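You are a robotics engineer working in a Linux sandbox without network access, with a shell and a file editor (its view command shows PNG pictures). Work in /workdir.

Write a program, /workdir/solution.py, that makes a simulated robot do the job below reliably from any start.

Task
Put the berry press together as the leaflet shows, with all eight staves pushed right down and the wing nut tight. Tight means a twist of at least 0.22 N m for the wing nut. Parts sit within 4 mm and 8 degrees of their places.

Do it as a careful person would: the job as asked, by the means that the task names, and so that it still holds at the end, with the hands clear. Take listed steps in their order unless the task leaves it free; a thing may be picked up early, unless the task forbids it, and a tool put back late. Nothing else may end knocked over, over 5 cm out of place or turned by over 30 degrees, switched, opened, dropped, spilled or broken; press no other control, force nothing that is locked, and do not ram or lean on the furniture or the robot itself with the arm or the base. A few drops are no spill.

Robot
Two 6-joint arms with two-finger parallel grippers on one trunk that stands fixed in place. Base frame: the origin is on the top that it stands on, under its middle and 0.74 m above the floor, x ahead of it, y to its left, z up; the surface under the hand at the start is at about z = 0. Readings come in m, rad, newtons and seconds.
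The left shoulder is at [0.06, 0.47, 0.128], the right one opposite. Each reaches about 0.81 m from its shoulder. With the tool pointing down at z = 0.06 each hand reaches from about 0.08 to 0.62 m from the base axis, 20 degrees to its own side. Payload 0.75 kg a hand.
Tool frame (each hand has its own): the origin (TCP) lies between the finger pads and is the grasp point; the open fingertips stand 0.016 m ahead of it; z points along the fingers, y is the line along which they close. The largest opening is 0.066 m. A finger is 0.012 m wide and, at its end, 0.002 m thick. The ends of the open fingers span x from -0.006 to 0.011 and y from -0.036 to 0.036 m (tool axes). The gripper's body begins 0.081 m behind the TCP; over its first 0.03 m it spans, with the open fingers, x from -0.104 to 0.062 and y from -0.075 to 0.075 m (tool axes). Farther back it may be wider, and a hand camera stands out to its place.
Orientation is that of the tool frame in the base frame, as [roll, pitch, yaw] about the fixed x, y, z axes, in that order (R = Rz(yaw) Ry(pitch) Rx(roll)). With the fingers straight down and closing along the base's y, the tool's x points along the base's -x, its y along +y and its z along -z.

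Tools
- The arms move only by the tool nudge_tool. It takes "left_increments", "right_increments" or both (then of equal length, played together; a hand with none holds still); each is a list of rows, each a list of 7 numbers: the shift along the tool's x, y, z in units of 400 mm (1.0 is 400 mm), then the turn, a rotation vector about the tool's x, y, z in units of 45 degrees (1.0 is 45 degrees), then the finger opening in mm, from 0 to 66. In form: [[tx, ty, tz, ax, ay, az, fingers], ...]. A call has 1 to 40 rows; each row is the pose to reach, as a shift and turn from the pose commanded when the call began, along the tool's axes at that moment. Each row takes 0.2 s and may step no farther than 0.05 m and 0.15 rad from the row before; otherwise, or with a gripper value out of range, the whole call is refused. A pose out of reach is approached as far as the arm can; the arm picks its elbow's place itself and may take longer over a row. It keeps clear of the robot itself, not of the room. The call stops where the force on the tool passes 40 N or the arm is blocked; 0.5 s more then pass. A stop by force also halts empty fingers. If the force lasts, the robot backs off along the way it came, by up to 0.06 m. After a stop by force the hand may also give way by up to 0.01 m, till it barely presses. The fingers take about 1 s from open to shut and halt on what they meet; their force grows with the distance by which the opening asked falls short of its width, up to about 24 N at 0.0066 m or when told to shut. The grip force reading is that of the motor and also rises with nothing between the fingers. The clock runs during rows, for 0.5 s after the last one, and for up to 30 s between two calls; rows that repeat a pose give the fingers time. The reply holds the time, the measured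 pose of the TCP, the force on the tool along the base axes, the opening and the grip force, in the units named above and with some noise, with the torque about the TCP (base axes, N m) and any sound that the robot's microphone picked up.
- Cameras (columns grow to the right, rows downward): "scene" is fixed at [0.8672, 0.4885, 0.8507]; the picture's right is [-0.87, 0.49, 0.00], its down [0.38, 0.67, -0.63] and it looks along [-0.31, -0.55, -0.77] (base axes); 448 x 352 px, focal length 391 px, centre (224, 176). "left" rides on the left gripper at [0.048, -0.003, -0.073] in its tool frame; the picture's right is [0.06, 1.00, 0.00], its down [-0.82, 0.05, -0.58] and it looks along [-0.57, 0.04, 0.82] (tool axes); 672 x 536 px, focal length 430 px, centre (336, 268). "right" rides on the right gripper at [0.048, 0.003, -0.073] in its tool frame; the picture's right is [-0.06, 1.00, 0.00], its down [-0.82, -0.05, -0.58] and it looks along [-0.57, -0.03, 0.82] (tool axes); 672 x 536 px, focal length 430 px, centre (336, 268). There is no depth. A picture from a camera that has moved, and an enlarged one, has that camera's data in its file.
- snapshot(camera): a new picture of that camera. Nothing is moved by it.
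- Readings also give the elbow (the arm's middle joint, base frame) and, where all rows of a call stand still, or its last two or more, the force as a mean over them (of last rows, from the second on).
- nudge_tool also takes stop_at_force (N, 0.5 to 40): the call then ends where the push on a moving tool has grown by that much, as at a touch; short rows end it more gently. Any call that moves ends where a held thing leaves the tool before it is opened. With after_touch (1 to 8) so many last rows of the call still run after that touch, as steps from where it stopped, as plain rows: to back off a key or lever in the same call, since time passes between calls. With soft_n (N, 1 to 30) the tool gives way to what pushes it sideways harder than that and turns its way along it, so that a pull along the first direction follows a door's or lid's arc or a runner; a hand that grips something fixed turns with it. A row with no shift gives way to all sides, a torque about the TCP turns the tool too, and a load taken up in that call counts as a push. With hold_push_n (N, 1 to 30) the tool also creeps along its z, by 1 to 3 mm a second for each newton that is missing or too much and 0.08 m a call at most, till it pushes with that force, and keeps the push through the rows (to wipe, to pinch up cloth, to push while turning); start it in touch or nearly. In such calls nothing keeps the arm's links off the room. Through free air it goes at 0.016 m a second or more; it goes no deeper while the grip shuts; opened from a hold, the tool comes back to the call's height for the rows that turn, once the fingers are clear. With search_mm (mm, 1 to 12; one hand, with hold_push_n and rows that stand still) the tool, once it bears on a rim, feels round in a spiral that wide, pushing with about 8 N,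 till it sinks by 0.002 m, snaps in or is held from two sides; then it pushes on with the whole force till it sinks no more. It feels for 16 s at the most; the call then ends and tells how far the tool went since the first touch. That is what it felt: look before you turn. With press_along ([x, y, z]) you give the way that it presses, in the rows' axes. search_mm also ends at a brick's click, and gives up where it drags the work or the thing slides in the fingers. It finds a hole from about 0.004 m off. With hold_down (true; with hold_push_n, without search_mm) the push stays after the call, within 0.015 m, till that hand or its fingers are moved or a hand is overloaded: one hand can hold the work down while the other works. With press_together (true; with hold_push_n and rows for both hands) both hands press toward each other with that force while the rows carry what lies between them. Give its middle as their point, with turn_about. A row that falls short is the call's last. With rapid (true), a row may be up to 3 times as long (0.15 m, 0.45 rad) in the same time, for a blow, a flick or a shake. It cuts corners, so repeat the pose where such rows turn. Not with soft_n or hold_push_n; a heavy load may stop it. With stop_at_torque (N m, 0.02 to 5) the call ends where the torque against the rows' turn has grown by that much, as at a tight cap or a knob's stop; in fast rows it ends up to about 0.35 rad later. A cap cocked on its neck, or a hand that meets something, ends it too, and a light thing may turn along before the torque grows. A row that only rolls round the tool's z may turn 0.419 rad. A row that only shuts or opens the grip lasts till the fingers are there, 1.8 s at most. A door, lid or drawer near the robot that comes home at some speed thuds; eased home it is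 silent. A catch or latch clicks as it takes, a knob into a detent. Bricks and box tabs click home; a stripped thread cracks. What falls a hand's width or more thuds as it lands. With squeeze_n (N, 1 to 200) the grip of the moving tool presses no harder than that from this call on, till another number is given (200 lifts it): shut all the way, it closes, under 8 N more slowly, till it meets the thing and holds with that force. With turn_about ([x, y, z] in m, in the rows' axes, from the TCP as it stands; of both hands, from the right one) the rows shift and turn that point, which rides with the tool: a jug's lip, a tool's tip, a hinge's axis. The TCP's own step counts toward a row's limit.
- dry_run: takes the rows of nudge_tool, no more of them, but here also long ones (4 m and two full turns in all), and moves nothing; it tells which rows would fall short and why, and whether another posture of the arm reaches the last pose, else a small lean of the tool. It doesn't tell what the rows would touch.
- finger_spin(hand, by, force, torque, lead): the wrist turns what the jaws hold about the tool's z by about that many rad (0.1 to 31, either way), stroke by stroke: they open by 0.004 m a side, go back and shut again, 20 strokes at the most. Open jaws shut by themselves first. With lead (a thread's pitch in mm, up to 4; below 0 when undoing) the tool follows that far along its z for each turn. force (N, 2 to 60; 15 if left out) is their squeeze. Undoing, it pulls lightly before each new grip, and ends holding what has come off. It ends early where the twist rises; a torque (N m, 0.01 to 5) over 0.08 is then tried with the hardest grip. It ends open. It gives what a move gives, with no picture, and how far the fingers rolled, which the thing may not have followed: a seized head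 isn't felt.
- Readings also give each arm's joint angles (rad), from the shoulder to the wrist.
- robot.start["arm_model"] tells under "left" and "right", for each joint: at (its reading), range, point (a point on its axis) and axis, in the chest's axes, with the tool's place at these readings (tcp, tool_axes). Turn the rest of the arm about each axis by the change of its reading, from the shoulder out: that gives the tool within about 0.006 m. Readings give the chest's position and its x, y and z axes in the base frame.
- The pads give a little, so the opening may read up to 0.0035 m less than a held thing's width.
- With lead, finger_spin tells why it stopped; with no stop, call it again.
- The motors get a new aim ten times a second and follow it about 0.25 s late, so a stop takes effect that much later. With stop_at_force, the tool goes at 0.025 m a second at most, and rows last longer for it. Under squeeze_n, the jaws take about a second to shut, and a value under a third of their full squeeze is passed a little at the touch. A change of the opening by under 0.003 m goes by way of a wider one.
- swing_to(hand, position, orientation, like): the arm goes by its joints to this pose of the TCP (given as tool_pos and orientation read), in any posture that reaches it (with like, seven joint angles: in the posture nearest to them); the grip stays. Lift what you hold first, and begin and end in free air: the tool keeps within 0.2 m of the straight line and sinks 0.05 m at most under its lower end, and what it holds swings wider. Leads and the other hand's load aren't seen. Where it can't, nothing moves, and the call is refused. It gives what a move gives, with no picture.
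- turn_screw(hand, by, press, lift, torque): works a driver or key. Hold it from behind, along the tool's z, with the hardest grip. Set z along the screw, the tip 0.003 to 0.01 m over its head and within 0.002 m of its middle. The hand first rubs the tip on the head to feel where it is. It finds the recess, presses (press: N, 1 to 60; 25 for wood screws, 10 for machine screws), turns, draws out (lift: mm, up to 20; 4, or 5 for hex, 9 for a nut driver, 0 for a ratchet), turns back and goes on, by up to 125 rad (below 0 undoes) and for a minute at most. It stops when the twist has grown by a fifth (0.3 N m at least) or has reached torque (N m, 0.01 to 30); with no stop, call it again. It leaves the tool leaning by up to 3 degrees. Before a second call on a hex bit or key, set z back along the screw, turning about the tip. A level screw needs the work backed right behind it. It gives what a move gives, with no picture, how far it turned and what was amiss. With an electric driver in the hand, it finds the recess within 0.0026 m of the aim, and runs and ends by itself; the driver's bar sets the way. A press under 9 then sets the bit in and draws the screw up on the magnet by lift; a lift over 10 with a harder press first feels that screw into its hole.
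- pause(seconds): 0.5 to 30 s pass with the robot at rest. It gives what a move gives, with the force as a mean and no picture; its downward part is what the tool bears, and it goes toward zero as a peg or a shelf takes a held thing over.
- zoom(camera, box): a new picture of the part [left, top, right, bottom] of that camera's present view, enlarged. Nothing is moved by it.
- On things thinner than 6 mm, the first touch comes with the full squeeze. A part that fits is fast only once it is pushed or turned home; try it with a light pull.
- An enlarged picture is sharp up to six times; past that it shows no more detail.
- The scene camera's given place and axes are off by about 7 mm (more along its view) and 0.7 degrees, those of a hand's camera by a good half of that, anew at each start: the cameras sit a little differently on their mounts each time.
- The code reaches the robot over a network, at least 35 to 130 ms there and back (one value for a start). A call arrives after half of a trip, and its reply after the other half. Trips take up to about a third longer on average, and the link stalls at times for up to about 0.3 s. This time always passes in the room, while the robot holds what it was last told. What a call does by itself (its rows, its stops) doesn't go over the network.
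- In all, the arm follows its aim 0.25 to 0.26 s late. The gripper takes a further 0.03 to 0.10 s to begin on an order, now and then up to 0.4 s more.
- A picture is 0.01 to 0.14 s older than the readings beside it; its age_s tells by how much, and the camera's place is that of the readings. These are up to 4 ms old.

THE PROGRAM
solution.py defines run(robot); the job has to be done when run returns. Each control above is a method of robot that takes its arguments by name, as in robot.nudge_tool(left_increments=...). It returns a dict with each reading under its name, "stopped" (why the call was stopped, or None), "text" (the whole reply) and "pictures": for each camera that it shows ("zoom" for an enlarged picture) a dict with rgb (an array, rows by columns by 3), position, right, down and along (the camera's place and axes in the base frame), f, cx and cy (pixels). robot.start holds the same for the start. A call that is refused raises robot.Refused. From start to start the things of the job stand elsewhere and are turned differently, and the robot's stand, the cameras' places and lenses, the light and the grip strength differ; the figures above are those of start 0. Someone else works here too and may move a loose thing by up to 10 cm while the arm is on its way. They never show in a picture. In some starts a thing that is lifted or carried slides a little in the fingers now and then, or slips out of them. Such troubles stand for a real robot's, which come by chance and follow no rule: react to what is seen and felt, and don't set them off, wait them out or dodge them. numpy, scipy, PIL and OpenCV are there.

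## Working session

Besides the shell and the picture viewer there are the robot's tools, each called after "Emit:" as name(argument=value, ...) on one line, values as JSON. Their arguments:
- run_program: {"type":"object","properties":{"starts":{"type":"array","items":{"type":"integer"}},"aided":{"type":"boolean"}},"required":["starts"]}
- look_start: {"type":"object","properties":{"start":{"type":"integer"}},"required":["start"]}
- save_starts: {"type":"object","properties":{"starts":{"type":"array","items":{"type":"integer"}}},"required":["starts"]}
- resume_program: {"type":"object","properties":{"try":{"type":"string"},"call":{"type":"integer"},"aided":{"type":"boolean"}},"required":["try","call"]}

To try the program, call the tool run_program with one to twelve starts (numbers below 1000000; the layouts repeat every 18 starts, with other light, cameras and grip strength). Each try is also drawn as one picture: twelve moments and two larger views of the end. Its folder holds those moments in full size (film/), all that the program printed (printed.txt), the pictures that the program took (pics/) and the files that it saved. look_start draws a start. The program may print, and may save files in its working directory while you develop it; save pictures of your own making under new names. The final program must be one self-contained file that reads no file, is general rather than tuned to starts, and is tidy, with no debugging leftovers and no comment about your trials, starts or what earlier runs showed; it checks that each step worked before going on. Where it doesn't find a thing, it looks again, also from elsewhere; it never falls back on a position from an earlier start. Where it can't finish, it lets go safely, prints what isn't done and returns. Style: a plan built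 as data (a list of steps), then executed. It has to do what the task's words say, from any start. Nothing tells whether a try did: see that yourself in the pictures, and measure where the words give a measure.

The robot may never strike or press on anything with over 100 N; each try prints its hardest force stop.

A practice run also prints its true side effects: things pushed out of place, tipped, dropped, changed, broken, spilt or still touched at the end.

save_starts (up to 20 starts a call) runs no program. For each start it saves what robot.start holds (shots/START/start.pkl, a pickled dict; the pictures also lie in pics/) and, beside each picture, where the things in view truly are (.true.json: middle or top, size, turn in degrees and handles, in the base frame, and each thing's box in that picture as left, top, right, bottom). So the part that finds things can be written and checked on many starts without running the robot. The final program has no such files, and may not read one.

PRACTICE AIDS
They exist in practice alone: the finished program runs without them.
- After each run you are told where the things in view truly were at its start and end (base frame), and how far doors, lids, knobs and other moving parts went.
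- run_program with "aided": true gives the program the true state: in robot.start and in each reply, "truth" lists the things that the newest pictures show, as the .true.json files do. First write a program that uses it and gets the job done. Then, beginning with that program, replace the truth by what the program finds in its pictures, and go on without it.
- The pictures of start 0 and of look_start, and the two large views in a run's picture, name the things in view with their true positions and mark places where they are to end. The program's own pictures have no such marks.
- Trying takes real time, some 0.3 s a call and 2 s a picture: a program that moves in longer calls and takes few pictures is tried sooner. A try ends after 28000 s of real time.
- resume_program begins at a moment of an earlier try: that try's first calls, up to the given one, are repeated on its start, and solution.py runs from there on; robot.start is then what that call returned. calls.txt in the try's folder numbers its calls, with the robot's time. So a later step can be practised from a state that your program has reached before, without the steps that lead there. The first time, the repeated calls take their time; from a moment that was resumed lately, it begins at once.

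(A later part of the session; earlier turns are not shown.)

View /workdir/my/a.png

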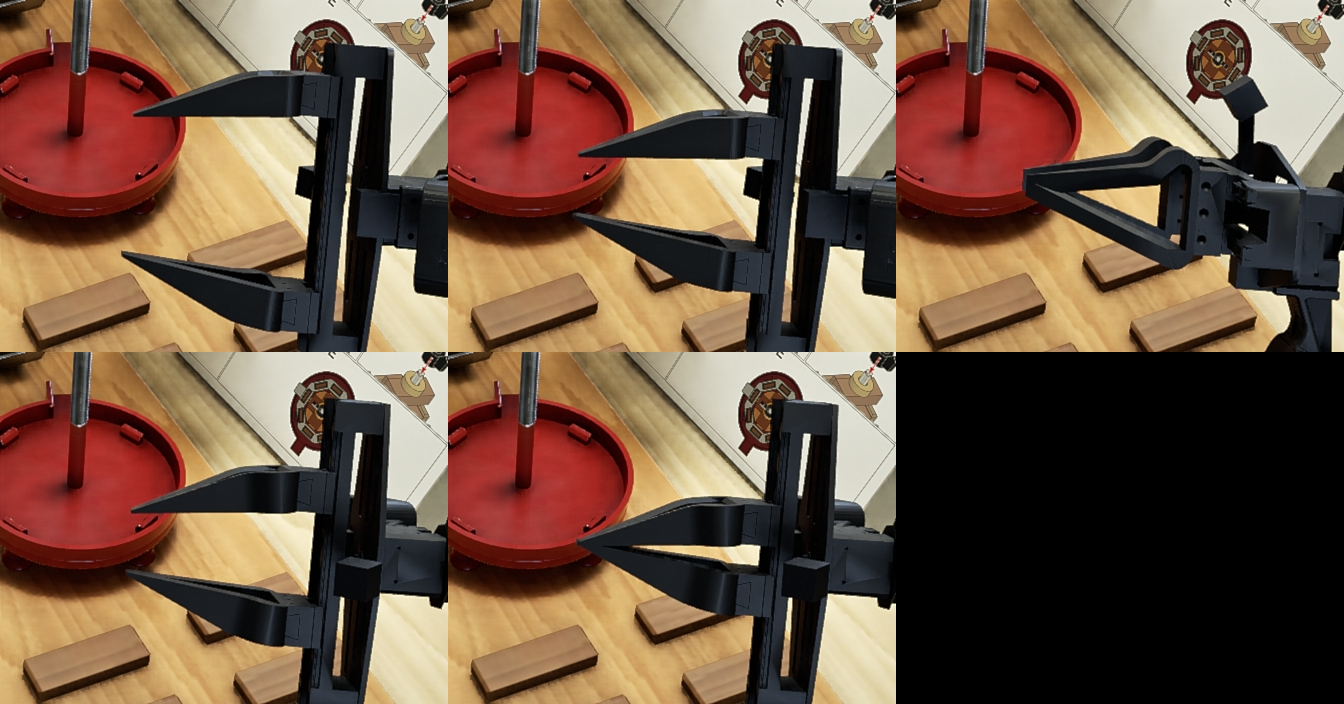

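Emit:
run_program(starts=[0,1,2,3,4,5,6,7,8])

```text
start 0: the program ran to its end; ended at 1 s after 12 calls; force stops 0; side effects: none; picture: runs/009_start0/film.png
truly, at the start (base frame, m): press pan middle [0.55, -0.017, 0.1], turned 92.0 degrees; stave cage middle [0.339, -0.378, 0.042], turned -24.0 degrees; oak stave middle [0.525, 0.105, 0.02], turned -160.0 degrees; oak stave middle [0.525, 0.167, 0.02], turned -160.0 degrees; oak stave middle [0.525, 0.229, 0.02], turned -160.0 degrees; oak stave middle [0.525, 0.291, 0.02], turned -160.0 degrees; oak stave middle [0.405, 0.105, 0.02], turned -160.0 degrees; oak stave middle [0.405, 0.167, 0.02], turned -160.0 degrees; oak stave middle [0.405, 0.229, 0.02], turned -160.0 degrees; oak stave middle [0.405, 0.291, 0.02], turned -160.0 degrees; drain tube middle [0.318, -0.238, 0.013], turned 88.0 degrees; pressing plate middle [0.546, -0.485, 0.026], turned -39.0 degrees; pressing block middle [0.626, -0.312, 0.022], turned 121.0 degrees; pressing block middle [0.396, -0.002, 0.022], turned -174.0 degrees; thrust collar middle [0.694, 0.097, 0.014], turned -91.0 degrees; wing nut middle [0.646, 0.195, 0.028], turned -179.0 degrees
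truly, at the end (base frame, m): press pan middle [0.55, -0.017, 0.1], turned 92.0 degrees; stave cage middle [0.339, -0.378, 0.042], turned -24.0 degrees; oak stave middle [0.525, 0.105, 0.02], turned -160.0 degrees; oak stave middle [0.525, 0.167, 0.02], turned -160.0 degrees; oak stave middle [0.525, 0.229, 0.02], turned -160.0 degrees; oak stave middle [0.525, 0.291, 0.02], turned -160.0 degrees; oak stave middle [0.405, 0.105, 0.02], turned -160.0 degrees; oak stave middle [0.405, 0.167, 0.02], turned -160.0 degrees; oak stave middle [0.405, 0.229, 0.02], turned -160.0 degrees; oak stave middle [0.405, 0.291, 0.02], turned -160.0 degrees; drain tube middle [0.318, -0.238, 0.013], turned 88.0 degrees; pressing plate middle [0.546, -0.485, 0.026], turned -39.0 degrees; pressing block middle [0.626, -0.312, 0.022], turned 121.0 degrees; pressing block middle [0.396, -0.002, 0.022], turned -174.0 degrees; thrust collar middle [0.694, 0.097, 0.014], turned -91.0 degrees; wing nut middle [0.646, 0.195, 0.028], turned -179.0 degrees

start 1: the program ran to its end; ended at 1 s after 11 calls; force stops 0; side effects: none; picture: runs/009_start1/film.png
truly, at the start (base frame, m): press pan middle [0.496, 0.0, 0.1], turned 90.0 degrees; stave cage middle [0.457, -0.168, 0.044], turned 168.0 degrees; oak stave middle [0.525, 0.155, 0.02], turned 1.0 degrees; oak stave middle [0.525, 0.217, 0.02], turned 1.0 degrees; oak stave middle [0.525, 0.279, 0.02], turned 1.0 degrees; oak stave middle [0.525, 0.341, 0.02], turned 1.0 degrees; oak stave middle [0.405, 0.155, 0.02], turned 1.0 degrees; oak stave middle [0.405, 0.217, 0.02], turned 1.0 degrees; oak stave middle [0.405, 0.279, 0.02], turned 1.0 degrees; oak stave middle [0.405, 0.341, 0.02], turned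 1.0 degrees; drain tube middle [0.335, -0.385, 0.025], turned -49.0 degrees; pressing plate middle [0.563, -0.425, 0.027], turned 90.0 degrees; pressing block middle [0.407, -0.419, 0.02], turned 117.0 degrees; pressing block middle [0.708, -0.156, 0.015], turned -94.0 degrees; thrust collar middle [0.672, -0.047, 0.019], turned 148.0 degrees; wing nut middle [0.62, 0.245, 0.028], turned 90.0 degrees
truly, at the end (base frame, m): press pan middle [0.496, 0.0, 0.1], turned 90.0 degrees; stave cage middle [0.457, -0.168, 0.044], turned 168.0 degrees; oak stave middle [0.525, 0.155, 0.02], turned 1.0 degrees; oak stave middle [0.525, 0.217, 0.02], turned 1.0 degrees; oak stave middle [0.525, 0.279, 0.02], turned 1.0 degrees; oak stave middle [0.525, 0.341, 0.02], turned 1.0 degrees; oak stave middle [0.405, 0.155, 0.02], turned 1.0 degrees; oak stave middle [0.405, 0.217, 0.02], turned 1.0 degrees; oak stave middle [0.405, 0.279, 0.02], turned 1.0 degrees; oak stave middle [0.405, 0.341, 0.02], turned 1.0 degrees; drain tube middle [0.335, -0.385, 0.025], turned -49.0 degrees; pressing plate middle [0.563, -0.425, 0.027], turned 90.0 degrees; pressing block middle [0.407, -0.419, 0.02], turned 117.0 degrees; pressing block middle [0.708, -0.156, 0.015], turned -94.0 degrees; thrust collar middle [0.672, -0.047, 0.019], turned 148.0 degrees; wing nut middle [0.62, 0.245, 0.028], turned 90.0 degrees

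start 2: the program ran to its end; ended at 115 s after 85 calls; force stops 0; side effects: none; picture: runs/009_start2/film.png
truly, at the start (base frame, m): press pan middle [0.495, 0.057, 0.1], turned 92.0 degrees; stave cage middle [0.485, -0.154, 0.044], turned -87.0 degrees; oak stave middle [0.519, 0.213, 0.02], turned 5.0 degrees; oak stave middle [0.517, 0.275, 0.02], turned 5.0 degrees; oak stave middle [0.515, 0.337, 0.02], turned 5.0 degrees; oak stave middle [0.514, 0.399, 0.02], turned 5.0 degrees; oak stave middle [0.399, 0.21, 0.02], turned 5.0 degrees; oak stave middle [0.397, 0.272, 0.02], turned 5.0 degrees; oak stave middle [0.396, 0.334, 0.02], turned 5.0 degrees; oak stave middle [0.394, 0.396, 0.02], turned 5.0 degrees; drain tube middle [0.373, -0.291, 0.039], turned -140.0 degrees; pressing plate middle [0.559, -0.38, 0.025], turned 163.0 degrees; pressing block middle [0.422, -0.364, 0.019], turned 44.0 degrees; pressing block middle [0.657, -0.008, 0.022], turned -152.0 degrees; thrust collar middle [0.516, 0.473, 0.016], turned -20.0 degrees; wing nut middle [0.611, 0.306, 0.028], turned 92.0 degrees
truly, at the end (base frame, m): press pan middle [0.495, 0.057, 0.1], turned 92.0 degrees; stave cage middle [0.485, -0.154, 0.044], turned -87.0 degrees; oak stave middle [0.519, 0.213, 0.02], turned 5.0 degrees; oak stave middle [0.517, 0.275, 0.02], turned 5.0 degrees; oak stave middle [0.515, 0.337, 0.02], turned 5.0 degrees; oak stave middle [0.514, 0.399, 0.02], turned 5.0 degrees; oak stave middle [0.399, 0.21, 0.02], turned 5.0 degrees; oak stave middle [0.397, 0.272, 0.02], turned 5.0 degrees; oak stave middle [0.396, 0.334, 0.02], turned 5.0 degrees; oak stave middle [0.394, 0.396, 0.02], turned 5.0 degrees; drain tube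 middle [0.373, -0.291, 0.039], turned -140.0 degrees; pressing plate middle [0.559, -0.38, 0.025], turned 163.0 degrees; pressing block middle [0.422, -0.364, 0.019], turned 44.0 degrees; pressing block middle [0.657, -0.008, 0.022], turned -152.0 degrees; thrust collar middle [0.516, 0.473, 0.016], turned -20.0 degrees; wing nut middle [0.611, 0.306, 0.028], turned 92.0 degrees

start 3: the program ran to its end; ended at 2 s after 12 calls; force stops 0; side effects: none; picture: runs/009_start3/film.png
truly, at the start (base frame, m): press pan middle [0.489, -0.051, 0.1], turned 92.0 degrees; stave cage middle [0.479, -0.31, 0.044], turned 92.0 degrees; oak stave middle [0.513, 0.104, 0.02], turned 6.0 degrees; oak stave middle [0.512, 0.166, 0.02], turned 6.0 degrees; oak stave middle [0.51, 0.228, 0.02], turned 6.0 degrees; oak stave middle [0.509, 0.29, 0.02], turned 6.0 degrees; oak stave middle [0.393, 0.101, 0.02], turned 6.0 degrees; oak stave middle [0.392, 0.163, 0.02], turned 6.0 degrees; oak stave middle [0.39, 0.225, 0.02], turned 6.0 degrees; oak stave middle [0.389, 0.287, 0.02], turned 6.0 degrees; drain tube middle [0.605, -0.437, 0.039], turned -178.0 degrees; pressing plate middle [0.413, -0.491, 0.025], turned -35.0 degrees; pressing block middle [0.609, -0.277, 0.022], turned 8.0 degrees; pressing block middle [0.534, -0.48, 0.015], turned 4.0 degrees; thrust collar middle [0.631, 0.273, 0.019], turned -23.0 degrees; wing nut middle [0.606, 0.197, 0.028], turned 92.0 degrees
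truly, at the end (base frame, m): press pan middle [0.489, -0.051, 0.1], turned 92.0 degrees; stave cage middle [0.479, -0.31, 0.044], turned 92.0 degrees; oak stave middle [0.513, 0.104, 0.02], turned 6.0 degrees; oak stave middle [0.512, 0.166, 0.02], turned 6.0 degrees; oak stave middle [0.51, 0.228, 0.02], turned 6.0 degrees; oak stave middle [0.509, 0.29, 0.02], turned 6.0 degrees; oak stave middle [0.393, 0.101, 0.02], turned 6.0 degrees; oak stave middle [0.392, 0.163, 0.02], turned 6.0 degrees; oak stave middle [0.39, 0.225, 0.02], turned 6.0 degrees; oak stave middle [0.389, 0.287, 0.02], turned 6.0 degrees; drain tube middle [0.605, -0.437, 0.039], turned -178.0 degrees; pressing plate middle [0.413, -0.491, 0.025], turned -35.0 degrees; pressing block middle [0.609, -0.277, 0.022], turned 8.0 degrees; pressing block middle [0.534, -0.48, 0.015], turned 4.0 degrees; thrust collar middle [0.631, 0.273, 0.019], turned -23.0 degrees; wing nut middle [0.606, 0.197, 0.028], turned 92.0 degrees

start 4: the program ran to its end; ended at 2 s after 13 calls; force stops 0; side effects: none; picture: runs/009_start4/film.png
truly, at the start (base frame, m): press pan middle [0.496, -0.05, 0.1], turned 90.0 degrees; stave cage middle [0.445, -0.255, 0.044], turned 90.0 degrees; oak stave middle [0.525, 0.105, 0.02], turned 2.0 degrees; oak stave middle [0.525, 0.167, 0.02], turned 2.0 degrees; oak stave middle [0.525, 0.229, 0.02], turned 2.0 degrees; oak stave middle [0.525, 0.291, 0.02], turned 2.0 degrees; oak stave middle [0.405, 0.105, 0.02], turned 2.0 degrees; oak stave middle [0.405, 0.167, 0.02], turned 2.0 degrees; oak stave middle [0.405, 0.229, 0.02], turned 2.0 degrees; oak stave middle [0.405, 0.291, 0.02], turned 2.0 degrees; drain tube middle [0.307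, -0.369, 0.013], turned 90.0 degrees; pressing plate middle [0.553, -0.428, 0.031], turned -35.0 degrees; pressing block middle [0.645, -0.286, 0.022], turned 64.0 degrees; pressing block middle [0.675, 0.059, 0.022], turned -50.0 degrees; thrust collar middle [0.359, -0.073, 0.019], turned -56.0 degrees; wing nut middle [0.62, 0.195, 0.028], turned 90.0 degrees
truly, at the end (base frame, m): press pan middle [0.496, -0.05, 0.1], turned 90.0 degrees; stave cage middle [0.445, -0.255, 0.044], turned 90.0 degrees; oak stave middle [0.525, 0.105, 0.02], turned 2.0 degrees; oak stave middle [0.525, 0.167, 0.02], turned 2.0 degrees; oak stave middle [0.525, 0.229, 0.02], turned 2.0 degrees; oak stave middle [0.525, 0.291, 0.02], turned 2.0 degrees; oak stave middle [0.405, 0.105, 0.02], turned 2.0 degrees; oak stave middle [0.405, 0.167, 0.02], turned 2.0 degrees; oak stave middle [0.405, 0.229, 0.02], turned 2.0 degrees; oak stave middle [0.405, 0.291, 0.02], turned 2.0 degrees; drain tube middle [0.307, -0.369, 0.013], turned 90.0 degrees; pressing plate middle [0.553, -0.428, 0.031], turned -35.0 degrees; pressing block middle [0.645, -0.286, 0.022], turned 64.0 degrees; pressing block middle [0.675, 0.059, 0.022], turned -50.0 degrees; thrust collar middle [0.359, -0.073, 0.019], turned -56.0 degrees; wing nut middle [0.62, 0.195, 0.028], turned 90.0 degrees

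start 5: the program ran to its end; ended at 1 s after 10 calls; force stops 0; side effects: none; picture: runs/009_start5/film.png
truly, at the start (base frame, m): press pan middle [0.449, 0.093, 0.1], turned 3.0 degrees; stave cage middle [0.472, -0.091, 0.044], turned -179.0 degrees; oak stave middle [0.52, 0.218, 0.02], turned -3.0 degrees; oak stave middle [0.519, 0.28, 0.02], turned -3.0 degrees; oak stave middle [0.518, 0.342, 0.02], turned -3.0 degrees; oak stave middle [0.517, 0.404, 0.02], turned -3.0 degrees; oak stave middle [0.4, 0.216, 0.02], turned -3.0 degrees; oak stave middle [0.399, 0.278, 0.02], turned -3.0 degrees; oak stave middle [0.398, 0.34, 0.02], turned -3.0 degrees; oak stave middle [0.397, 0.402, 0.02], turned -3.0 degrees; drain tube middle [0.633, -0.049, 0.039], turned -72.0 degrees; pressing plate middle [0.59, -0.255, 0.031], turned -119.0 degrees; pressing block middle [0.468, -0.381, 0.015], turned -141.0 degrees; pressing block middle [0.414, -0.208, 0.022], turned 5.0 degrees; thrust collar middle [0.622, 0.03, 0.019], turned 130.0 degrees; wing nut middle [0.613, 0.309, 0.028], turned 91.0 degrees
truly, at the end (base frame, m): press pan middle [0.449, 0.093, 0.1], turned 3.0 degrees; stave cage middle [0.472, -0.091, 0.044], turned -179.0 degrees; oak stave middle [0.52, 0.218, 0.02], turned -3.0 degrees; oak stave middle [0.519, 0.28, 0.02], turned -3.0 degrees; oak stave middle [0.518, 0.342, 0.02], turned -3.0 degrees; oak stave middle [0.517, 0.404, 0.02], turned -3.0 degrees; oak stave middle [0.4, 0.216, 0.02], turned -3.0 degrees; oak stave middle [0.399, 0.278, 0.02], turned -3.0 degrees; oak stave middle [0.398, 0.34, 0.02], turned -3.0 degrees; oak stave middle [0.397, 0.402, 0.02], turned -3.0 degrees; drain tube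 middle [0.633, -0.049, 0.039], turned -72.0 degrees; pressing plate middle [0.59, -0.255, 0.031], turned -119.0 degrees; pressing block middle [0.468, -0.381, 0.015], turned -141.0 degrees; pressing block middle [0.414, -0.208, 0.022], turned 5.0 degrees; thrust collar middle [0.622, 0.03, 0.019], turned 130.0 degrees; wing nut middle [0.613, 0.309, 0.028], turned 91.0 degrees

start 6: the program ran to its end; ended at 1 s after 10 calls; force stops 0; side effects: none; picture: runs/009_start6/film.png
truly, at the start (base frame, m): press pan middle [0.52, -0.047, 0.1], turned -92.0 degrees; stave cage middle [0.476, -0.253, 0.044], turned -18.0 degrees; oak stave middle [0.525, 0.105, 0.02], turned 161.0 degrees; oak stave middle [0.525, 0.167, 0.02], turned 161.0 degrees; oak stave middle [0.525, 0.229, 0.02], turned 161.0 degrees; oak stave middle [0.525, 0.291, 0.02], turned 161.0 degrees; oak stave middle [0.405, 0.105, 0.02], turned 161.0 degrees; oak stave middle [0.405, 0.167, 0.02], turned 161.0 degrees; oak stave middle [0.405, 0.229, 0.02], turned 161.0 degrees; oak stave middle [0.405, 0.291, 0.02], turned 161.0 degrees; drain tube middle [0.611, -0.397, 0.039], turned -86.0 degrees; pressing plate middle [0.465, -0.494, 0.024], turned -29.0 degrees; pressing block middle [0.625, -0.28, 0.022], turned 31.0 degrees; pressing block middle [0.664, -0.035, 0.022], turned -116.0 degrees; thrust collar middle [0.356, -0.018, 0.019], turned -75.0 degrees; wing nut middle [0.62, 0.195, 0.028], turned 90.0 degrees
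truly, at the end (base frame, m): press pan middle [0.52, -0.047, 0.1], turned -92.0 degrees; stave cage middle [0.476, -0.253, 0.044], turned -18.0 degrees; oak stave middle [0.525, 0.105, 0.02], turned 161.0 degrees; oak stave middle [0.525, 0.167, 0.02], turned 161.0 degrees; oak stave middle [0.525, 0.229, 0.02], turned 161.0 degrees; oak stave middle [0.525, 0.291, 0.02], turned 161.0 degrees; oak stave middle [0.405, 0.105, 0.02], turned 161.0 degrees; oak stave middle [0.405, 0.167, 0.02], turned 161.0 degrees; oak stave middle [0.405, 0.229, 0.02], turned 161.0 degrees; oak stave middle [0.405, 0.291, 0.02], turned 161.0 degrees; drain tube middle [0.611, -0.397, 0.039], turned -86.0 degrees; pressing plate middle [0.465, -0.494, 0.024], turned -29.0 degrees; pressing block middle [0.625, -0.28, 0.022], turned 31.0 degrees; pressing block middle [0.664, -0.035, 0.022], turned -116.0 degrees; thrust collar middle [0.356, -0.018, 0.019], turned -75.0 degrees; wing nut middle [0.62, 0.195, 0.028], turned 90.0 degrees

start 7: the program ran to its end; ended at 108 s after 84 calls; force stops 0; side effects: none; picture: runs/009_start7/film.png
truly, at the start (base frame, m): press pan middle [0.519, 0.066, 0.1], turned 169.0 degrees; stave cage middle [0.438, -0.19, 0.044], turned 178.0 degrees; oak stave middle [0.518, 0.214, 0.02], turned 148.0 degrees; oak stave middle [0.519, 0.276, 0.02], turned 148.0 degrees; oak stave middle [0.519, 0.338, 0.02], turned 148.0 degrees; oak stave middle [0.52, 0.4, 0.02], turned 148.0 degrees; oak stave middle [0.398, 0.215, 0.02], turned 148.0 degrees; oak stave middle [0.399, 0.277, 0.02], turned 148.0 degrees; oak stave middle [0.399, 0.339, 0.02], turned 148.0 degrees; oak stave middle [0.4, 0.401, 0.02], turned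 148.0 degrees; drain tube middle [0.308, -0.189, 0.025], turned -1.0 degrees; pressing plate middle [0.508, -0.379, 0.025], turned 105.0 degrees; pressing block middle [0.635, -0.245, 0.022], turned 125.0 degrees; pressing block middle [0.574, -0.164, 0.022], turned 169.0 degrees; thrust collar middle [0.655, -0.001, 0.019], turned 43.0 degrees; wing nut middle [0.614, 0.303, 0.028], turned 89.0 degrees
truly, at the end (base frame, m): press pan middle [0.519, 0.066, 0.1], turned 169.0 degrees; stave cage middle [0.438, -0.19, 0.044], turned 178.0 degrees; oak stave middle [0.518, 0.214, 0.02], turned 148.0 degrees; oak stave middle [0.519, 0.276, 0.02], turned 148.0 degrees; oak stave middle [0.519, 0.338, 0.02], turned 148.0 degrees; oak stave middle [0.52, 0.4, 0.02], turned 148.0 degrees; oak stave middle [0.398, 0.215, 0.02], turned 148.0 degrees; oak stave middle [0.399, 0.277, 0.02], turned 148.0 degrees; oak stave middle [0.399, 0.339, 0.02], turned 148.0 degrees; oak stave middle [0.4, 0.401, 0.02], turned 148.0 degrees; drain tube middle [0.308, -0.189, 0.025], turned -1.0 degrees; pressing plate middle [0.508, -0.379, 0.025], turned 105.0 degrees; pressing block middle [0.635, -0.245, 0.022], turned 125.0 degrees; pressing block middle [0.574, -0.164, 0.022], turned 169.0 degrees; thrust collar middle [0.655, -0.001, 0.019], turned 43.0 degrees; wing nut middle [0.614, 0.303, 0.028], turned 89.0 degrees

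start 8: the program ran to its end; ended at 2 s after 12 calls; force stops 0; side effects: none; picture: runs/009_start8/film.png
truly, at the start (base frame, m): press pan middle [0.475, 0.075, 0.1], turned -73.0 degrees; stave cage middle [0.439, -0.154, 0.044], turned 90.0 degrees; oak stave middle [0.52, 0.206, 0.02], turned -7.0 degrees; oak stave middle [0.52, 0.268, 0.02], turned -7.0 degrees; oak stave middle [0.52, 0.33, 0.02], turned -7.0 degrees; oak stave middle [0.521, 0.392, 0.02], turned -7.0 degrees; oak stave middle [0.4, 0.206, 0.02], turned -7.0 degrees; oak stave middle [0.4, 0.268, 0.02], turned -7.0 degrees; oak stave middle [0.4, 0.33, 0.02], turned -7.0 degrees; oak stave middle [0.401, 0.392, 0.02], turned -7.0 degrees; drain tube middle [0.473, -0.379, 0.025], turned 1.0 degrees; pressing plate middle [0.37, -0.354, 0.031], turned 17.0 degrees; pressing block middle [0.584, -0.343, 0.022], turned 154.0 degrees; pressing block middle [0.651, -0.036, 0.022], turned -166.0 degrees; thrust collar middle [0.598, 0.448, 0.019], turned -70.0 degrees; wing nut middle [0.615, 0.296, 0.028], turned 90.0 degrees
truly, at the end (base frame, m): press pan middle [0.475, 0.075, 0.1], turned -73.0 degrees; stave cage middle [0.439, -0.154, 0.044], turned 90.0 degrees; oak stave middle [0.52, 0.206, 0.02], turned -7.0 degrees; oak stave middle [0.52, 0.268, 0.02], turned -7.0 degrees; oak stave middle [0.52, 0.33, 0.02], turned -7.0 degrees; oak stave middle [0.521, 0.392, 0.02], turned -7.0 degrees; oak stave middle [0.4, 0.206, 0.02], turned -7.0 degrees; oak stave middle [0.4, 0.268, 0.02], turned -7.0 degrees; oak stave middle [0.4, 0.33, 0.02], turned -7.0 degrees; oak stave middle [0.401, 0.392, 0.02], turned -7.0 degrees; drain tube middle [0.473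, -0.379, 0.025], turned 1.0 degrees; pressing plate middle [0.37, -0.354, 0.031], turned 17.0 degrees; pressing block middle [0.584, -0.343, 0.022], turned 154.0 degrees; pressing block middle [0.651, -0.036, 0.022], turned -166.0 degrees; thrust collar middle [0.598, 0.448, 0.019], turned -70.0 degrees; wing nut middle [0.615, 0.296, 0.028], turned 90.0 degrees
```

Emit:
run_program(starts=[9,10,11,12,13,14,15,16,17])

```text
start 9: the program ran to its end; ended at 1 s after 10 calls; force stops 0; side effects: none; picture: runs/010_start9/film.png
truly, at the start (base frame, m): press pan middle [0.436, -0.032, 0.1], turned -167.0 degrees; stave cage middle [0.298, -0.267, 0.038], turned -179.0 degrees; oak stave middle [0.511, 0.187, 0.02], turned 11.0 degrees; oak stave middle [0.51, 0.249, 0.02], turned 11.0 degrees; oak stave middle [0.509, 0.311, 0.02], turned 11.0 degrees; oak stave middle [0.508, 0.373, 0.02], turned 11.0 degrees; oak stave middle [0.391, 0.185, 0.02], turned 11.0 degrees; oak stave middle [0.39, 0.247, 0.02], turned 11.0 degrees; oak stave middle [0.389, 0.309, 0.02], turned 11.0 degrees; oak stave middle [0.388, 0.371, 0.02], turned 11.0 degrees; drain tube middle [0.65, -0.254, 0.039], turned -105.0 degrees; pressing plate middle [0.659, -0.16, 0.031], turned 100.0 degrees; pressing block middle [0.419, -0.407, 0.014], turned 21.0 degrees; pressing block middle [0.667, -0.007, 0.022], turned -152.0 degrees; thrust collar middle [0.573, -0.051, 0.019], turned 44.0 degrees; wing nut middle [0.604, 0.278, 0.028], turned 91.0 degrees
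truly, at the end (base frame, m): press pan middle [0.436, -0.032, 0.1], turned -167.0 degrees; stave cage middle [0.298, -0.267, 0.038], turned -179.0 degrees; oak stave middle [0.511, 0.187, 0.02], turned 11.0 degrees; oak stave middle [0.51, 0.249, 0.02], turned 11.0 degrees; oak stave middle [0.509, 0.311, 0.02], turned 11.0 degrees; oak stave middle [0.508, 0.373, 0.02], turned 11.0 degrees; oak stave middle [0.391, 0.185, 0.02], turned 11.0 degrees; oak stave middle [0.39, 0.247, 0.02], turned 11.0 degrees; oak stave middle [0.389, 0.309, 0.02], turned 11.0 degrees; oak stave middle [0.388, 0.371, 0.02], turned 11.0 degrees; drain tube middle [0.65, -0.254, 0.039], turned -105.0 degrees; pressing plate middle [0.659, -0.16, 0.031], turned 100.0 degrees; pressing block middle [0.419, -0.407, 0.014], turned 21.0 degrees; pressing block middle [0.667, -0.007, 0.022], turned -152.0 degrees; thrust collar middle [0.573, -0.051, 0.019], turned 44.0 degrees; wing nut middle [0.604, 0.278, 0.028], turned 91.0 degrees

start 10: the program ran to its end; ended at 1 s after 12 calls; force stops 0; side effects: none; picture: runs/010_start10/film.png
truly, at the start (base frame, m): press pan middle [0.388, -0.071, 0.1], turned 6.0 degrees; stave cage middle [0.375, -0.245, 0.044], turned 4.0 degrees; oak stave middle [0.473, 0.107, 0.02], turned 5.0 degrees; oak stave middle [0.471, 0.169, 0.02], turned 5.0 degrees; oak stave middle [0.47, 0.231, 0.02], turned 5.0 degrees; oak stave middle [0.469, 0.293, 0.02], turned 5.0 degrees; oak stave middle [0.353, 0.105, 0.02], turned 5.0 degrees; oak stave middle [0.351, 0.167, 0.02], turned 5.0 degrees; oak stave middle [0.35, 0.229, 0.02], turned 5.0 degrees; oak stave middle [0.349, 0.291, 0.02], turned 5.0 degrees; drain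 tube middle [0.323, -0.368, 0.039], turned -164.0 degrees; pressing plate middle [0.571, -0.422, 0.031], turned -175.0 degrees; pressing block middle [0.352, -0.476, 0.018], turned 135.0 degrees; pressing block middle [0.587, -0.215, 0.022], turned -43.0 degrees; thrust collar middle [0.604, -0.125, 0.019], turned 24.0 degrees; wing nut middle [0.566, 0.199, 0.028], turned 91.0 degrees
truly, at the end (base frame, m): press pan middle [0.388, -0.071, 0.1], turned 6.0 degrees; stave cage middle [0.375, -0.245, 0.044], turned 4.0 degrees; oak stave middle [0.473, 0.107, 0.02], turned 5.0 degrees; oak stave middle [0.471, 0.169, 0.02], turned 5.0 degrees; oak stave middle [0.47, 0.231, 0.02], turned 5.0 degrees; oak stave middle [0.469, 0.293, 0.02], turned 5.0 degrees; oak stave middle [0.353, 0.105, 0.02], turned 5.0 degrees; oak stave middle [0.351, 0.167, 0.02], turned 5.0 degrees; oak stave middle [0.35, 0.229, 0.02], turned 5.0 degrees; oak stave middle [0.349, 0.291, 0.02], turned 5.0 degrees; drain tube middle [0.323, -0.368, 0.039], turned -164.0 degrees; pressing plate middle [0.571, -0.422, 0.031], turned -175.0 degrees; pressing block middle [0.352, -0.476, 0.018], turned 135.0 degrees; pressing block middle [0.587, -0.215, 0.022], turned -43.0 degrees; thrust collar middle [0.604, -0.125, 0.019], turned 24.0 degrees; wing nut middle [0.566, 0.199, 0.028], turned 91.0 degrees

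start 11: the program ran to its end; ended at 1 s after 12 calls; force stops 0; side effects: none; picture: runs/010_start11/film.png
truly, at the start (base frame, m): press pan middle [0.508, 0.034, 0.1], turned -178.0 degrees; stave cage middle [0.591, -0.428, 0.041], turned 18.0 degrees; oak stave middle [0.575, 0.155, 0.02], turned -1.0 degrees; oak stave middle [0.575, 0.217, 0.02], turned -1.0 degrees; oak stave middle [0.575, 0.279, 0.02], turned -1.0 degrees; oak stave middle [0.575, 0.341, 0.02], turned -1.0 degrees; oak stave middle [0.455, 0.155, 0.02], turned -1.0 degrees; oak stave middle [0.455, 0.217, 0.02], turned -1.0 degrees; oak stave middle [0.455, 0.279, 0.02], turned -1.0 degrees; oak stave middle [0.455, 0.341, 0.02], turned -1.0 degrees; drain tube middle [0.463, -0.425, 0.025], turned 130.0 degrees; pressing plate middle [0.724, -0.2, 0.031], turned -32.0 degrees; pressing block middle [0.366, -0.298, 0.008], turned 82.0 degrees; pressing block middle [0.522, -0.131, 0.022], turned -117.0 degrees; thrust collar middle [0.753, 0.282, 0.005], turned 145.0 degrees; wing nut middle [0.67, 0.245, 0.028], turned 90.0 degrees
truly, at the end (base frame, m): press pan middle [0.508, 0.034, 0.1], turned -178.0 degrees; stave cage middle [0.591, -0.428, 0.041], turned 18.0 degrees; oak stave middle [0.575, 0.155, 0.02], turned -1.0 degrees; oak stave middle [0.575, 0.217, 0.02], turned -1.0 degrees; oak stave middle [0.575, 0.279, 0.02], turned -1.0 degrees; oak stave middle [0.575, 0.341, 0.02], turned -1.0 degrees; oak stave middle [0.455, 0.155, 0.02], turned -1.0 degrees; oak stave middle [0.455, 0.217, 0.02], turned -1.0 degrees; oak stave middle [0.455, 0.279, 0.02], turned -1.0 degrees; oak stave middle [0.455, 0.341, 0.02], turned -1.0 degrees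; drain tube middle [0.463, -0.425, 0.025], turned 130.0 degrees; pressing plate middle [0.724, -0.2, 0.031], turned -32.0 degrees; pressing block middle [0.366, -0.298, 0.008], turned 82.0 degrees; pressing block middle [0.522, -0.131, 0.022], turned -117.0 degrees; thrust collar middle [0.753, 0.282, 0.005], turned 145.0 degrees; wing nut middle [0.67, 0.245, 0.028], turned 90.0 degrees

start 12: the program ran to its end; ended at 115 s after 87 calls; force stops 0; side effects: none; picture: runs/010_start12/film.png
truly, at the start (base frame, m): press pan middle [0.474, -0.033, 0.1], turned -20.0 degrees; stave cage middle [0.455, -0.251, 0.044], turned 91.0 degrees; oak stave middle [0.529, 0.11, 0.02], turned 1.0 degrees; oak stave middle [0.528, 0.172, 0.02], turned 1.0 degrees; oak stave middle [0.526, 0.234, 0.02], turned 1.0 degrees; oak stave middle [0.525, 0.296, 0.02], turned 1.0 degrees; oak stave middle [0.409, 0.108, 0.02], turned 1.0 degrees; oak stave middle [0.408, 0.17, 0.02], turned 1.0 degrees; oak stave middle [0.407, 0.232, 0.02], turned 1.0 degrees; oak stave middle [0.405, 0.294, 0.02], turned 1.0 degrees; drain tube middle [0.522, -0.447, 0.039], turned 54.0 degrees; pressing plate middle [0.415, -0.49, 0.025], turned -23.0 degrees; pressing block middle [0.569, -0.267, 0.022], turned -119.0 degrees; pressing block middle [0.683, -0.291, 0.022], turned -148.0 degrees; thrust collar middle [0.639, -0.147, 0.019], turned 150.0 degrees; wing nut middle [0.622, 0.202, 0.028], turned 91.0 degrees
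truly, at the end (base frame, m): press pan middle [0.474, -0.033, 0.1], turned -20.0 degrees; stave cage middle [0.455, -0.251, 0.044], turned 91.0 degrees; oak stave middle [0.529, 0.11, 0.02], turned 1.0 degrees; oak stave middle [0.528, 0.172, 0.02], turned 1.0 degrees; oak stave middle [0.526, 0.234, 0.02], turned 1.0 degrees; oak stave middle [0.525, 0.296, 0.02], turned 1.0 degrees; oak stave middle [0.409, 0.108, 0.02], turned 1.0 degrees; oak stave middle [0.408, 0.17, 0.02], turned 1.0 degrees; oak stave middle [0.407, 0.232, 0.02], turned 1.0 degrees; oak stave middle [0.405, 0.294, 0.02], turned 1.0 degrees; drain tube middle [0.522, -0.447, 0.039], turned 54.0 degrees; pressing plate middle [0.415, -0.49, 0.025], turned -23.0 degrees; pressing block middle [0.569, -0.267, 0.022], turned -119.0 degrees; pressing block middle [0.683, -0.291, 0.022], turned -148.0 degrees; thrust collar middle [0.639, -0.147, 0.019], turned 150.0 degrees; wing nut middle [0.622, 0.202, 0.028], turned 91.0 degrees

start 13: the program ran to its end; ended at 1 s after 13 calls; force stops 0; side effects: none; picture: runs/010_start13/film.png
truly, at the start (base frame, m): press pan middle [0.591, 0.042, 0.1], turned 82.0 degrees; stave cage middle [0.357, -0.301, 0.038], turned -95.0 degrees; oak stave middle [0.566, 0.186, 0.02], turned -176.0 degrees; oak stave middle [0.566, 0.248, 0.02], turned -176.0 degrees; oak stave middle [0.566, 0.31, 0.02], turned -176.0 degrees; oak stave middle [0.565, 0.372, 0.02], turned -176.0 degrees; oak stave middle [0.446, 0.185, 0.02], turned -176.0 degrees; oak stave middle [0.446, 0.247, 0.02], turned -176.0 degrees; oak stave middle [0.446, 0.309, 0.02], turned -176.0 degrees; oak stave middle [0.445, 0.371, 0.02], turned -176.0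 degrees; drain tube middle [0.67, -0.217, 0.039], turned 164.0 degrees; pressing plate middle [0.542, -0.401, 0.026], turned -7.0 degrees; pressing block middle [0.65, -0.333, 0.022], turned -105.0 degrees; pressing block middle [0.455, -0.105, 0.022], turned -41.0 degrees; thrust collar middle [0.716, 0.254, 0.019], turned 69.0 degrees; wing nut middle [0.661, 0.276, 0.028], turned 90.0 degrees
truly, at the end (base frame, m): press pan middle [0.591, 0.042, 0.1], turned 82.0 degrees; stave cage middle [0.357, -0.301, 0.038], turned -95.0 degrees; oak stave middle [0.566, 0.186, 0.02], turned -176.0 degrees; oak stave middle [0.566, 0.248, 0.02], turned -176.0 degrees; oak stave middle [0.566, 0.31, 0.02], turned -176.0 degrees; oak stave middle [0.565, 0.372, 0.02], turned -176.0 degrees; oak stave middle [0.446, 0.185, 0.02], turned -176.0 degrees; oak stave middle [0.446, 0.247, 0.02], turned -176.0 degrees; oak stave middle [0.446, 0.309, 0.02], turned -176.0 degrees; oak stave middle [0.445, 0.371, 0.02], turned -176.0 degrees; drain tube middle [0.67, -0.217, 0.039], turned 164.0 degrees; pressing plate middle [0.542, -0.401, 0.026], turned -7.0 degrees; pressing block middle [0.65, -0.333, 0.022], turned -105.0 degrees; pressing block middle [0.455, -0.105, 0.022], turned -41.0 degrees; thrust collar middle [0.716, 0.254, 0.019], turned 69.0 degrees; wing nut middle [0.661, 0.276, 0.028], turned 90.0 degrees

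start 14: the program ran to its end; ended at 1 s after 12 calls; force stops 0; side effects: none; picture: runs/010_start14/film.png
truly, at the start (base frame, m): press pan middle [0.545, 0.054, 0.1], turned -88.0 degrees; stave cage middle [0.449, -0.166, 0.044], turned 89.0 degrees; oak stave middle [0.533, 0.193, 0.02], turned -178.0 degrees; oak stave middle [0.534, 0.255, 0.02], turned -178.0 degrees; oak stave middle [0.534, 0.317, 0.02], turned -178.0 degrees; oak stave middle [0.535, 0.379, 0.02], turned -178.0 degrees; oak stave middle [0.413, 0.194, 0.02], turned -178.0 degrees; oak stave middle [0.414, 0.256, 0.02], turned -178.0 degrees; oak stave middle [0.414, 0.318, 0.02], turned -178.0 degrees; oak stave middle [0.415, 0.38, 0.02], turned -178.0 degrees; drain tube middle [0.365, -0.039, 0.039], turned -176.0 degrees; pressing plate middle [0.376, -0.387, 0.027], turned 28.0 degrees; pressing block middle [0.562, -0.207, 0.022], turned 111.0 degrees; pressing block middle [0.643, -0.232, 0.022], turned -98.0 degrees; thrust collar middle [0.678, 0.041, 0.019], turned -41.0 degrees; wing nut middle [0.607, 0.279, 0.028], turned -102.0 degrees
truly, at the end (base frame, m): press pan middle [0.545, 0.054, 0.1], turned -88.0 degrees; stave cage middle [0.449, -0.166, 0.044], turned 89.0 degrees; oak stave middle [0.533, 0.193, 0.02], turned -178.0 degrees; oak stave middle [0.534, 0.255, 0.02], turned -178.0 degrees; oak stave middle [0.534, 0.317, 0.02], turned -178.0 degrees; oak stave middle [0.535, 0.379, 0.02], turned -178.0 degrees; oak stave middle [0.413, 0.194, 0.02], turned -178.0 degrees; oak stave middle [0.414, 0.256, 0.02], turned -178.0 degrees; oak stave middle [0.414, 0.318, 0.02], turned -178.0 degrees; oak stave middle [0.415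, 0.38, 0.02], turned -178.0 degrees; drain tube middle [0.365, -0.039, 0.039], turned -176.0 degrees; pressing plate middle [0.376, -0.387, 0.027], turned 28.0 degrees; pressing block middle [0.562, -0.207, 0.022], turned 111.0 degrees; pressing block middle [0.643, -0.232, 0.022], turned -98.0 degrees; thrust collar middle [0.678, 0.041, 0.019], turned -41.0 degrees; wing nut middle [0.607, 0.279, 0.028], turned -102.0 degrees

start 15: the program ran to its end; ended at 2 s after 11 calls; force stops 0; side effects: none; picture: runs/010_start15/film.png
truly, at the start (base frame, m): press pan middle [0.554, -0.052, 0.1], turned -60.0 degrees; stave cage middle [0.447, -0.26, 0.044], turned 90.0 degrees; oak stave middle [0.527, 0.1, 0.02], turned 179.0 degrees; oak stave middle [0.526, 0.162, 0.02], turned 179.0 degrees; oak stave middle [0.526, 0.224, 0.02], turned 179.0 degrees; oak stave middle [0.526, 0.286, 0.02], turned 179.0 degrees; oak stave middle [0.407, 0.1, 0.02], turned 179.0 degrees; oak stave middle [0.406, 0.162, 0.02], turned 179.0 degrees; oak stave middle [0.406, 0.224, 0.02], turned 179.0 degrees; oak stave middle [0.406, 0.286, 0.02], turned 179.0 degrees; drain tube middle [0.633, -0.33, 0.039], turned 165.0 degrees; pressing plate middle [0.618, -0.42, 0.031], turned -126.0 degrees; pressing block middle [0.587, -0.295, 0.022], turned 90.0 degrees; pressing block middle [0.677, -0.235, 0.022], turned -19.0 degrees; thrust collar middle [0.67, 0.116, 0.019], turned 167.0 degrees; wing nut middle [0.621, 0.19, 0.028], turned 90.0 degrees
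truly, at the end (base frame, m): press pan middle [0.554, -0.052, 0.1], turned -60.0 degrees; stave cage middle [0.447, -0.26, 0.044], turned 90.0 degrees; oak stave middle [0.527, 0.1, 0.02], turned 179.0 degrees; oak stave middle [0.526, 0.162, 0.02], turned 179.0 degrees; oak stave middle [0.526, 0.224, 0.02], turned 179.0 degrees; oak stave middle [0.526, 0.286, 0.02], turned 179.0 degrees; oak stave middle [0.407, 0.1, 0.02], turned 179.0 degrees; oak stave middle [0.406, 0.162, 0.02], turned 179.0 degrees; oak stave middle [0.406, 0.224, 0.02], turned 179.0 degrees; oak stave middle [0.406, 0.286, 0.02], turned 179.0 degrees; drain tube middle [0.633, -0.33, 0.039], turned 165.0 degrees; pressing plate middle [0.618, -0.42, 0.031], turned -126.0 degrees; pressing block middle [0.587, -0.295, 0.022], turned 90.0 degrees; pressing block middle [0.677, -0.235, 0.022], turned -19.0 degrees; thrust collar middle [0.67, 0.116, 0.019], turned 167.0 degrees; wing nut middle [0.621, 0.19, 0.028], turned 90.0 degrees

start 16: the program ran to its end; ended at 1 s after 12 calls; force stops 0; side effects: none; picture: runs/010_start16/film.png
truly, at the start (base frame, m): press pan middle [0.596, -0.038, 0.1], turned -88.0 degrees; stave cage middle [0.55, -0.489, 0.04], turned -25.0 degrees; oak stave middle [0.525, 0.105, 0.02], turned -179.0 degrees; oak stave middle [0.525, 0.167, 0.02], turned -179.0 degrees; oak stave middle [0.525, 0.229, 0.02], turned -179.0 degrees; oak stave middle [0.525, 0.291, 0.02], turned -179.0 degrees; oak stave middle [0.405, 0.105, 0.02], turned -179.0 degrees; oak stave middle [0.405, 0.167, 0.02], turned -179.0 degrees; oak stave middle [0.405, 0.229, 0.02], turned -179.0 degrees; oak stave middle [0.405, 0.291, 0.02],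 turned -179.0 degrees; drain tube middle [0.321, -0.318, 0.013], turned 92.0 degrees; pressing plate middle [0.385, -0.477, 0.027], turned -11.0 degrees; pressing block middle [0.639, -0.329, 0.022], turned -25.0 degrees; pressing block middle [0.417, -0.176, 0.022], turned -97.0 degrees; thrust collar middle [0.57, 0.358, 0.019], turned 115.0 degrees; wing nut middle [0.654, 0.197, 0.028], turned 112.0 degrees
truly, at the end (base frame, m): press pan middle [0.596, -0.038, 0.1], turned -88.0 degrees; stave cage middle [0.55, -0.489, 0.04], turned -25.0 degrees; oak stave middle [0.525, 0.105, 0.02], turned -179.0 degrees; oak stave middle [0.525, 0.167, 0.02], turned -179.0 degrees; oak stave middle [0.525, 0.229, 0.02], turned -179.0 degrees; oak stave middle [0.525, 0.291, 0.02], turned -179.0 degrees; oak stave middle [0.405, 0.105, 0.02], turned -179.0 degrees; oak stave middle [0.405, 0.167, 0.02], turned -179.0 degrees; oak stave middle [0.405, 0.229, 0.02], turned -179.0 degrees; oak stave middle [0.405, 0.291, 0.02], turned -179.0 degrees; drain tube middle [0.321, -0.318, 0.013], turned 92.0 degrees; pressing plate middle [0.385, -0.477, 0.027], turned -11.0 degrees; pressing block middle [0.639, -0.329, 0.022], turned -25.0 degrees; pressing block middle [0.417, -0.176, 0.022], turned -97.0 degrees; thrust collar middle [0.57, 0.358, 0.019], turned 115.0 degrees; wing nut middle [0.654, 0.197, 0.028], turned 112.0 degrees

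start 17: the program ran to its end; ended at 2 s after 11 calls; force stops 0; side effects: none; picture: runs/010_start17/film.png
truly, at the start (base frame, m): press pan middle [0.636, 0.026, 0.1], turned -2.0 degrees; stave cage middle [0.475, -0.143, 0.044], turned -93.0 degrees; oak stave middle [0.525, 0.155, 0.02], turned -177.0 degrees; oak stave middle [0.525, 0.217, 0.02], turned -177.0 degrees; oak stave middle [0.525, 0.279, 0.02], turned -177.0 degrees; oak stave middle [0.525, 0.341, 0.02], turned -177.0 degrees; oak stave middle [0.405, 0.155, 0.02], turned -177.0 degrees; oak stave middle [0.405, 0.217, 0.02], turned -177.0 degrees; oak stave middle [0.405, 0.279, 0.02], turned -177.0 degrees; oak stave middle [0.405, 0.341, 0.02], turned -177.0 degrees; drain tube middle [0.443, -0.432, 0.025], turned 142.0 degrees; pressing plate middle [0.593, -0.346, 0.031], turned 66.0 degrees; pressing block middle [0.334, -0.288, 0.008], turned 87.0 degrees; pressing block middle [0.644, -0.119, 0.022], turned 59.0 degrees; thrust collar middle [0.459, -0.002, 0.019], turned 63.0 degrees; wing nut middle [0.62, 0.245, 0.028], turned 90.0 degrees
truly, at the end (base frame, m): press pan middle [0.636, 0.026, 0.1], turned -2.0 degrees; stave cage middle [0.475, -0.143, 0.044], turned -93.0 degrees; oak stave middle [0.525, 0.155, 0.02], turned -177.0 degrees; oak stave middle [0.525, 0.217, 0.02], turned -177.0 degrees; oak stave middle [0.525, 0.279, 0.02], turned -177.0 degrees; oak stave middle [0.525, 0.341, 0.02], turned -177.0 degrees; oak stave middle [0.405, 0.155, 0.02], turned -177.0 degrees; oak stave middle [0.405, 0.217, 0.02], turned -177.0 degrees; oak stave middle [0.405, 0.279, 0.02], turned -177.0 degrees; oak stave middle [0.405, 0.341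, 0.02], turned -177.0 degrees; drain tube middle [0.443, -0.432, 0.025], turned 142.0 degrees; pressing plate middle [0.593, -0.346, 0.031], turned 66.0 degrees; pressing block middle [0.334, -0.288, 0.008], turned 87.0 degrees; pressing block middle [0.644, -0.119, 0.022], turned 59.0 degrees; thrust collar middle [0.459, -0.002, 0.019], turned 63.0 degrees; wing nut middle [0.62, 0.245, 0.028], turned 90.0 degrees
```

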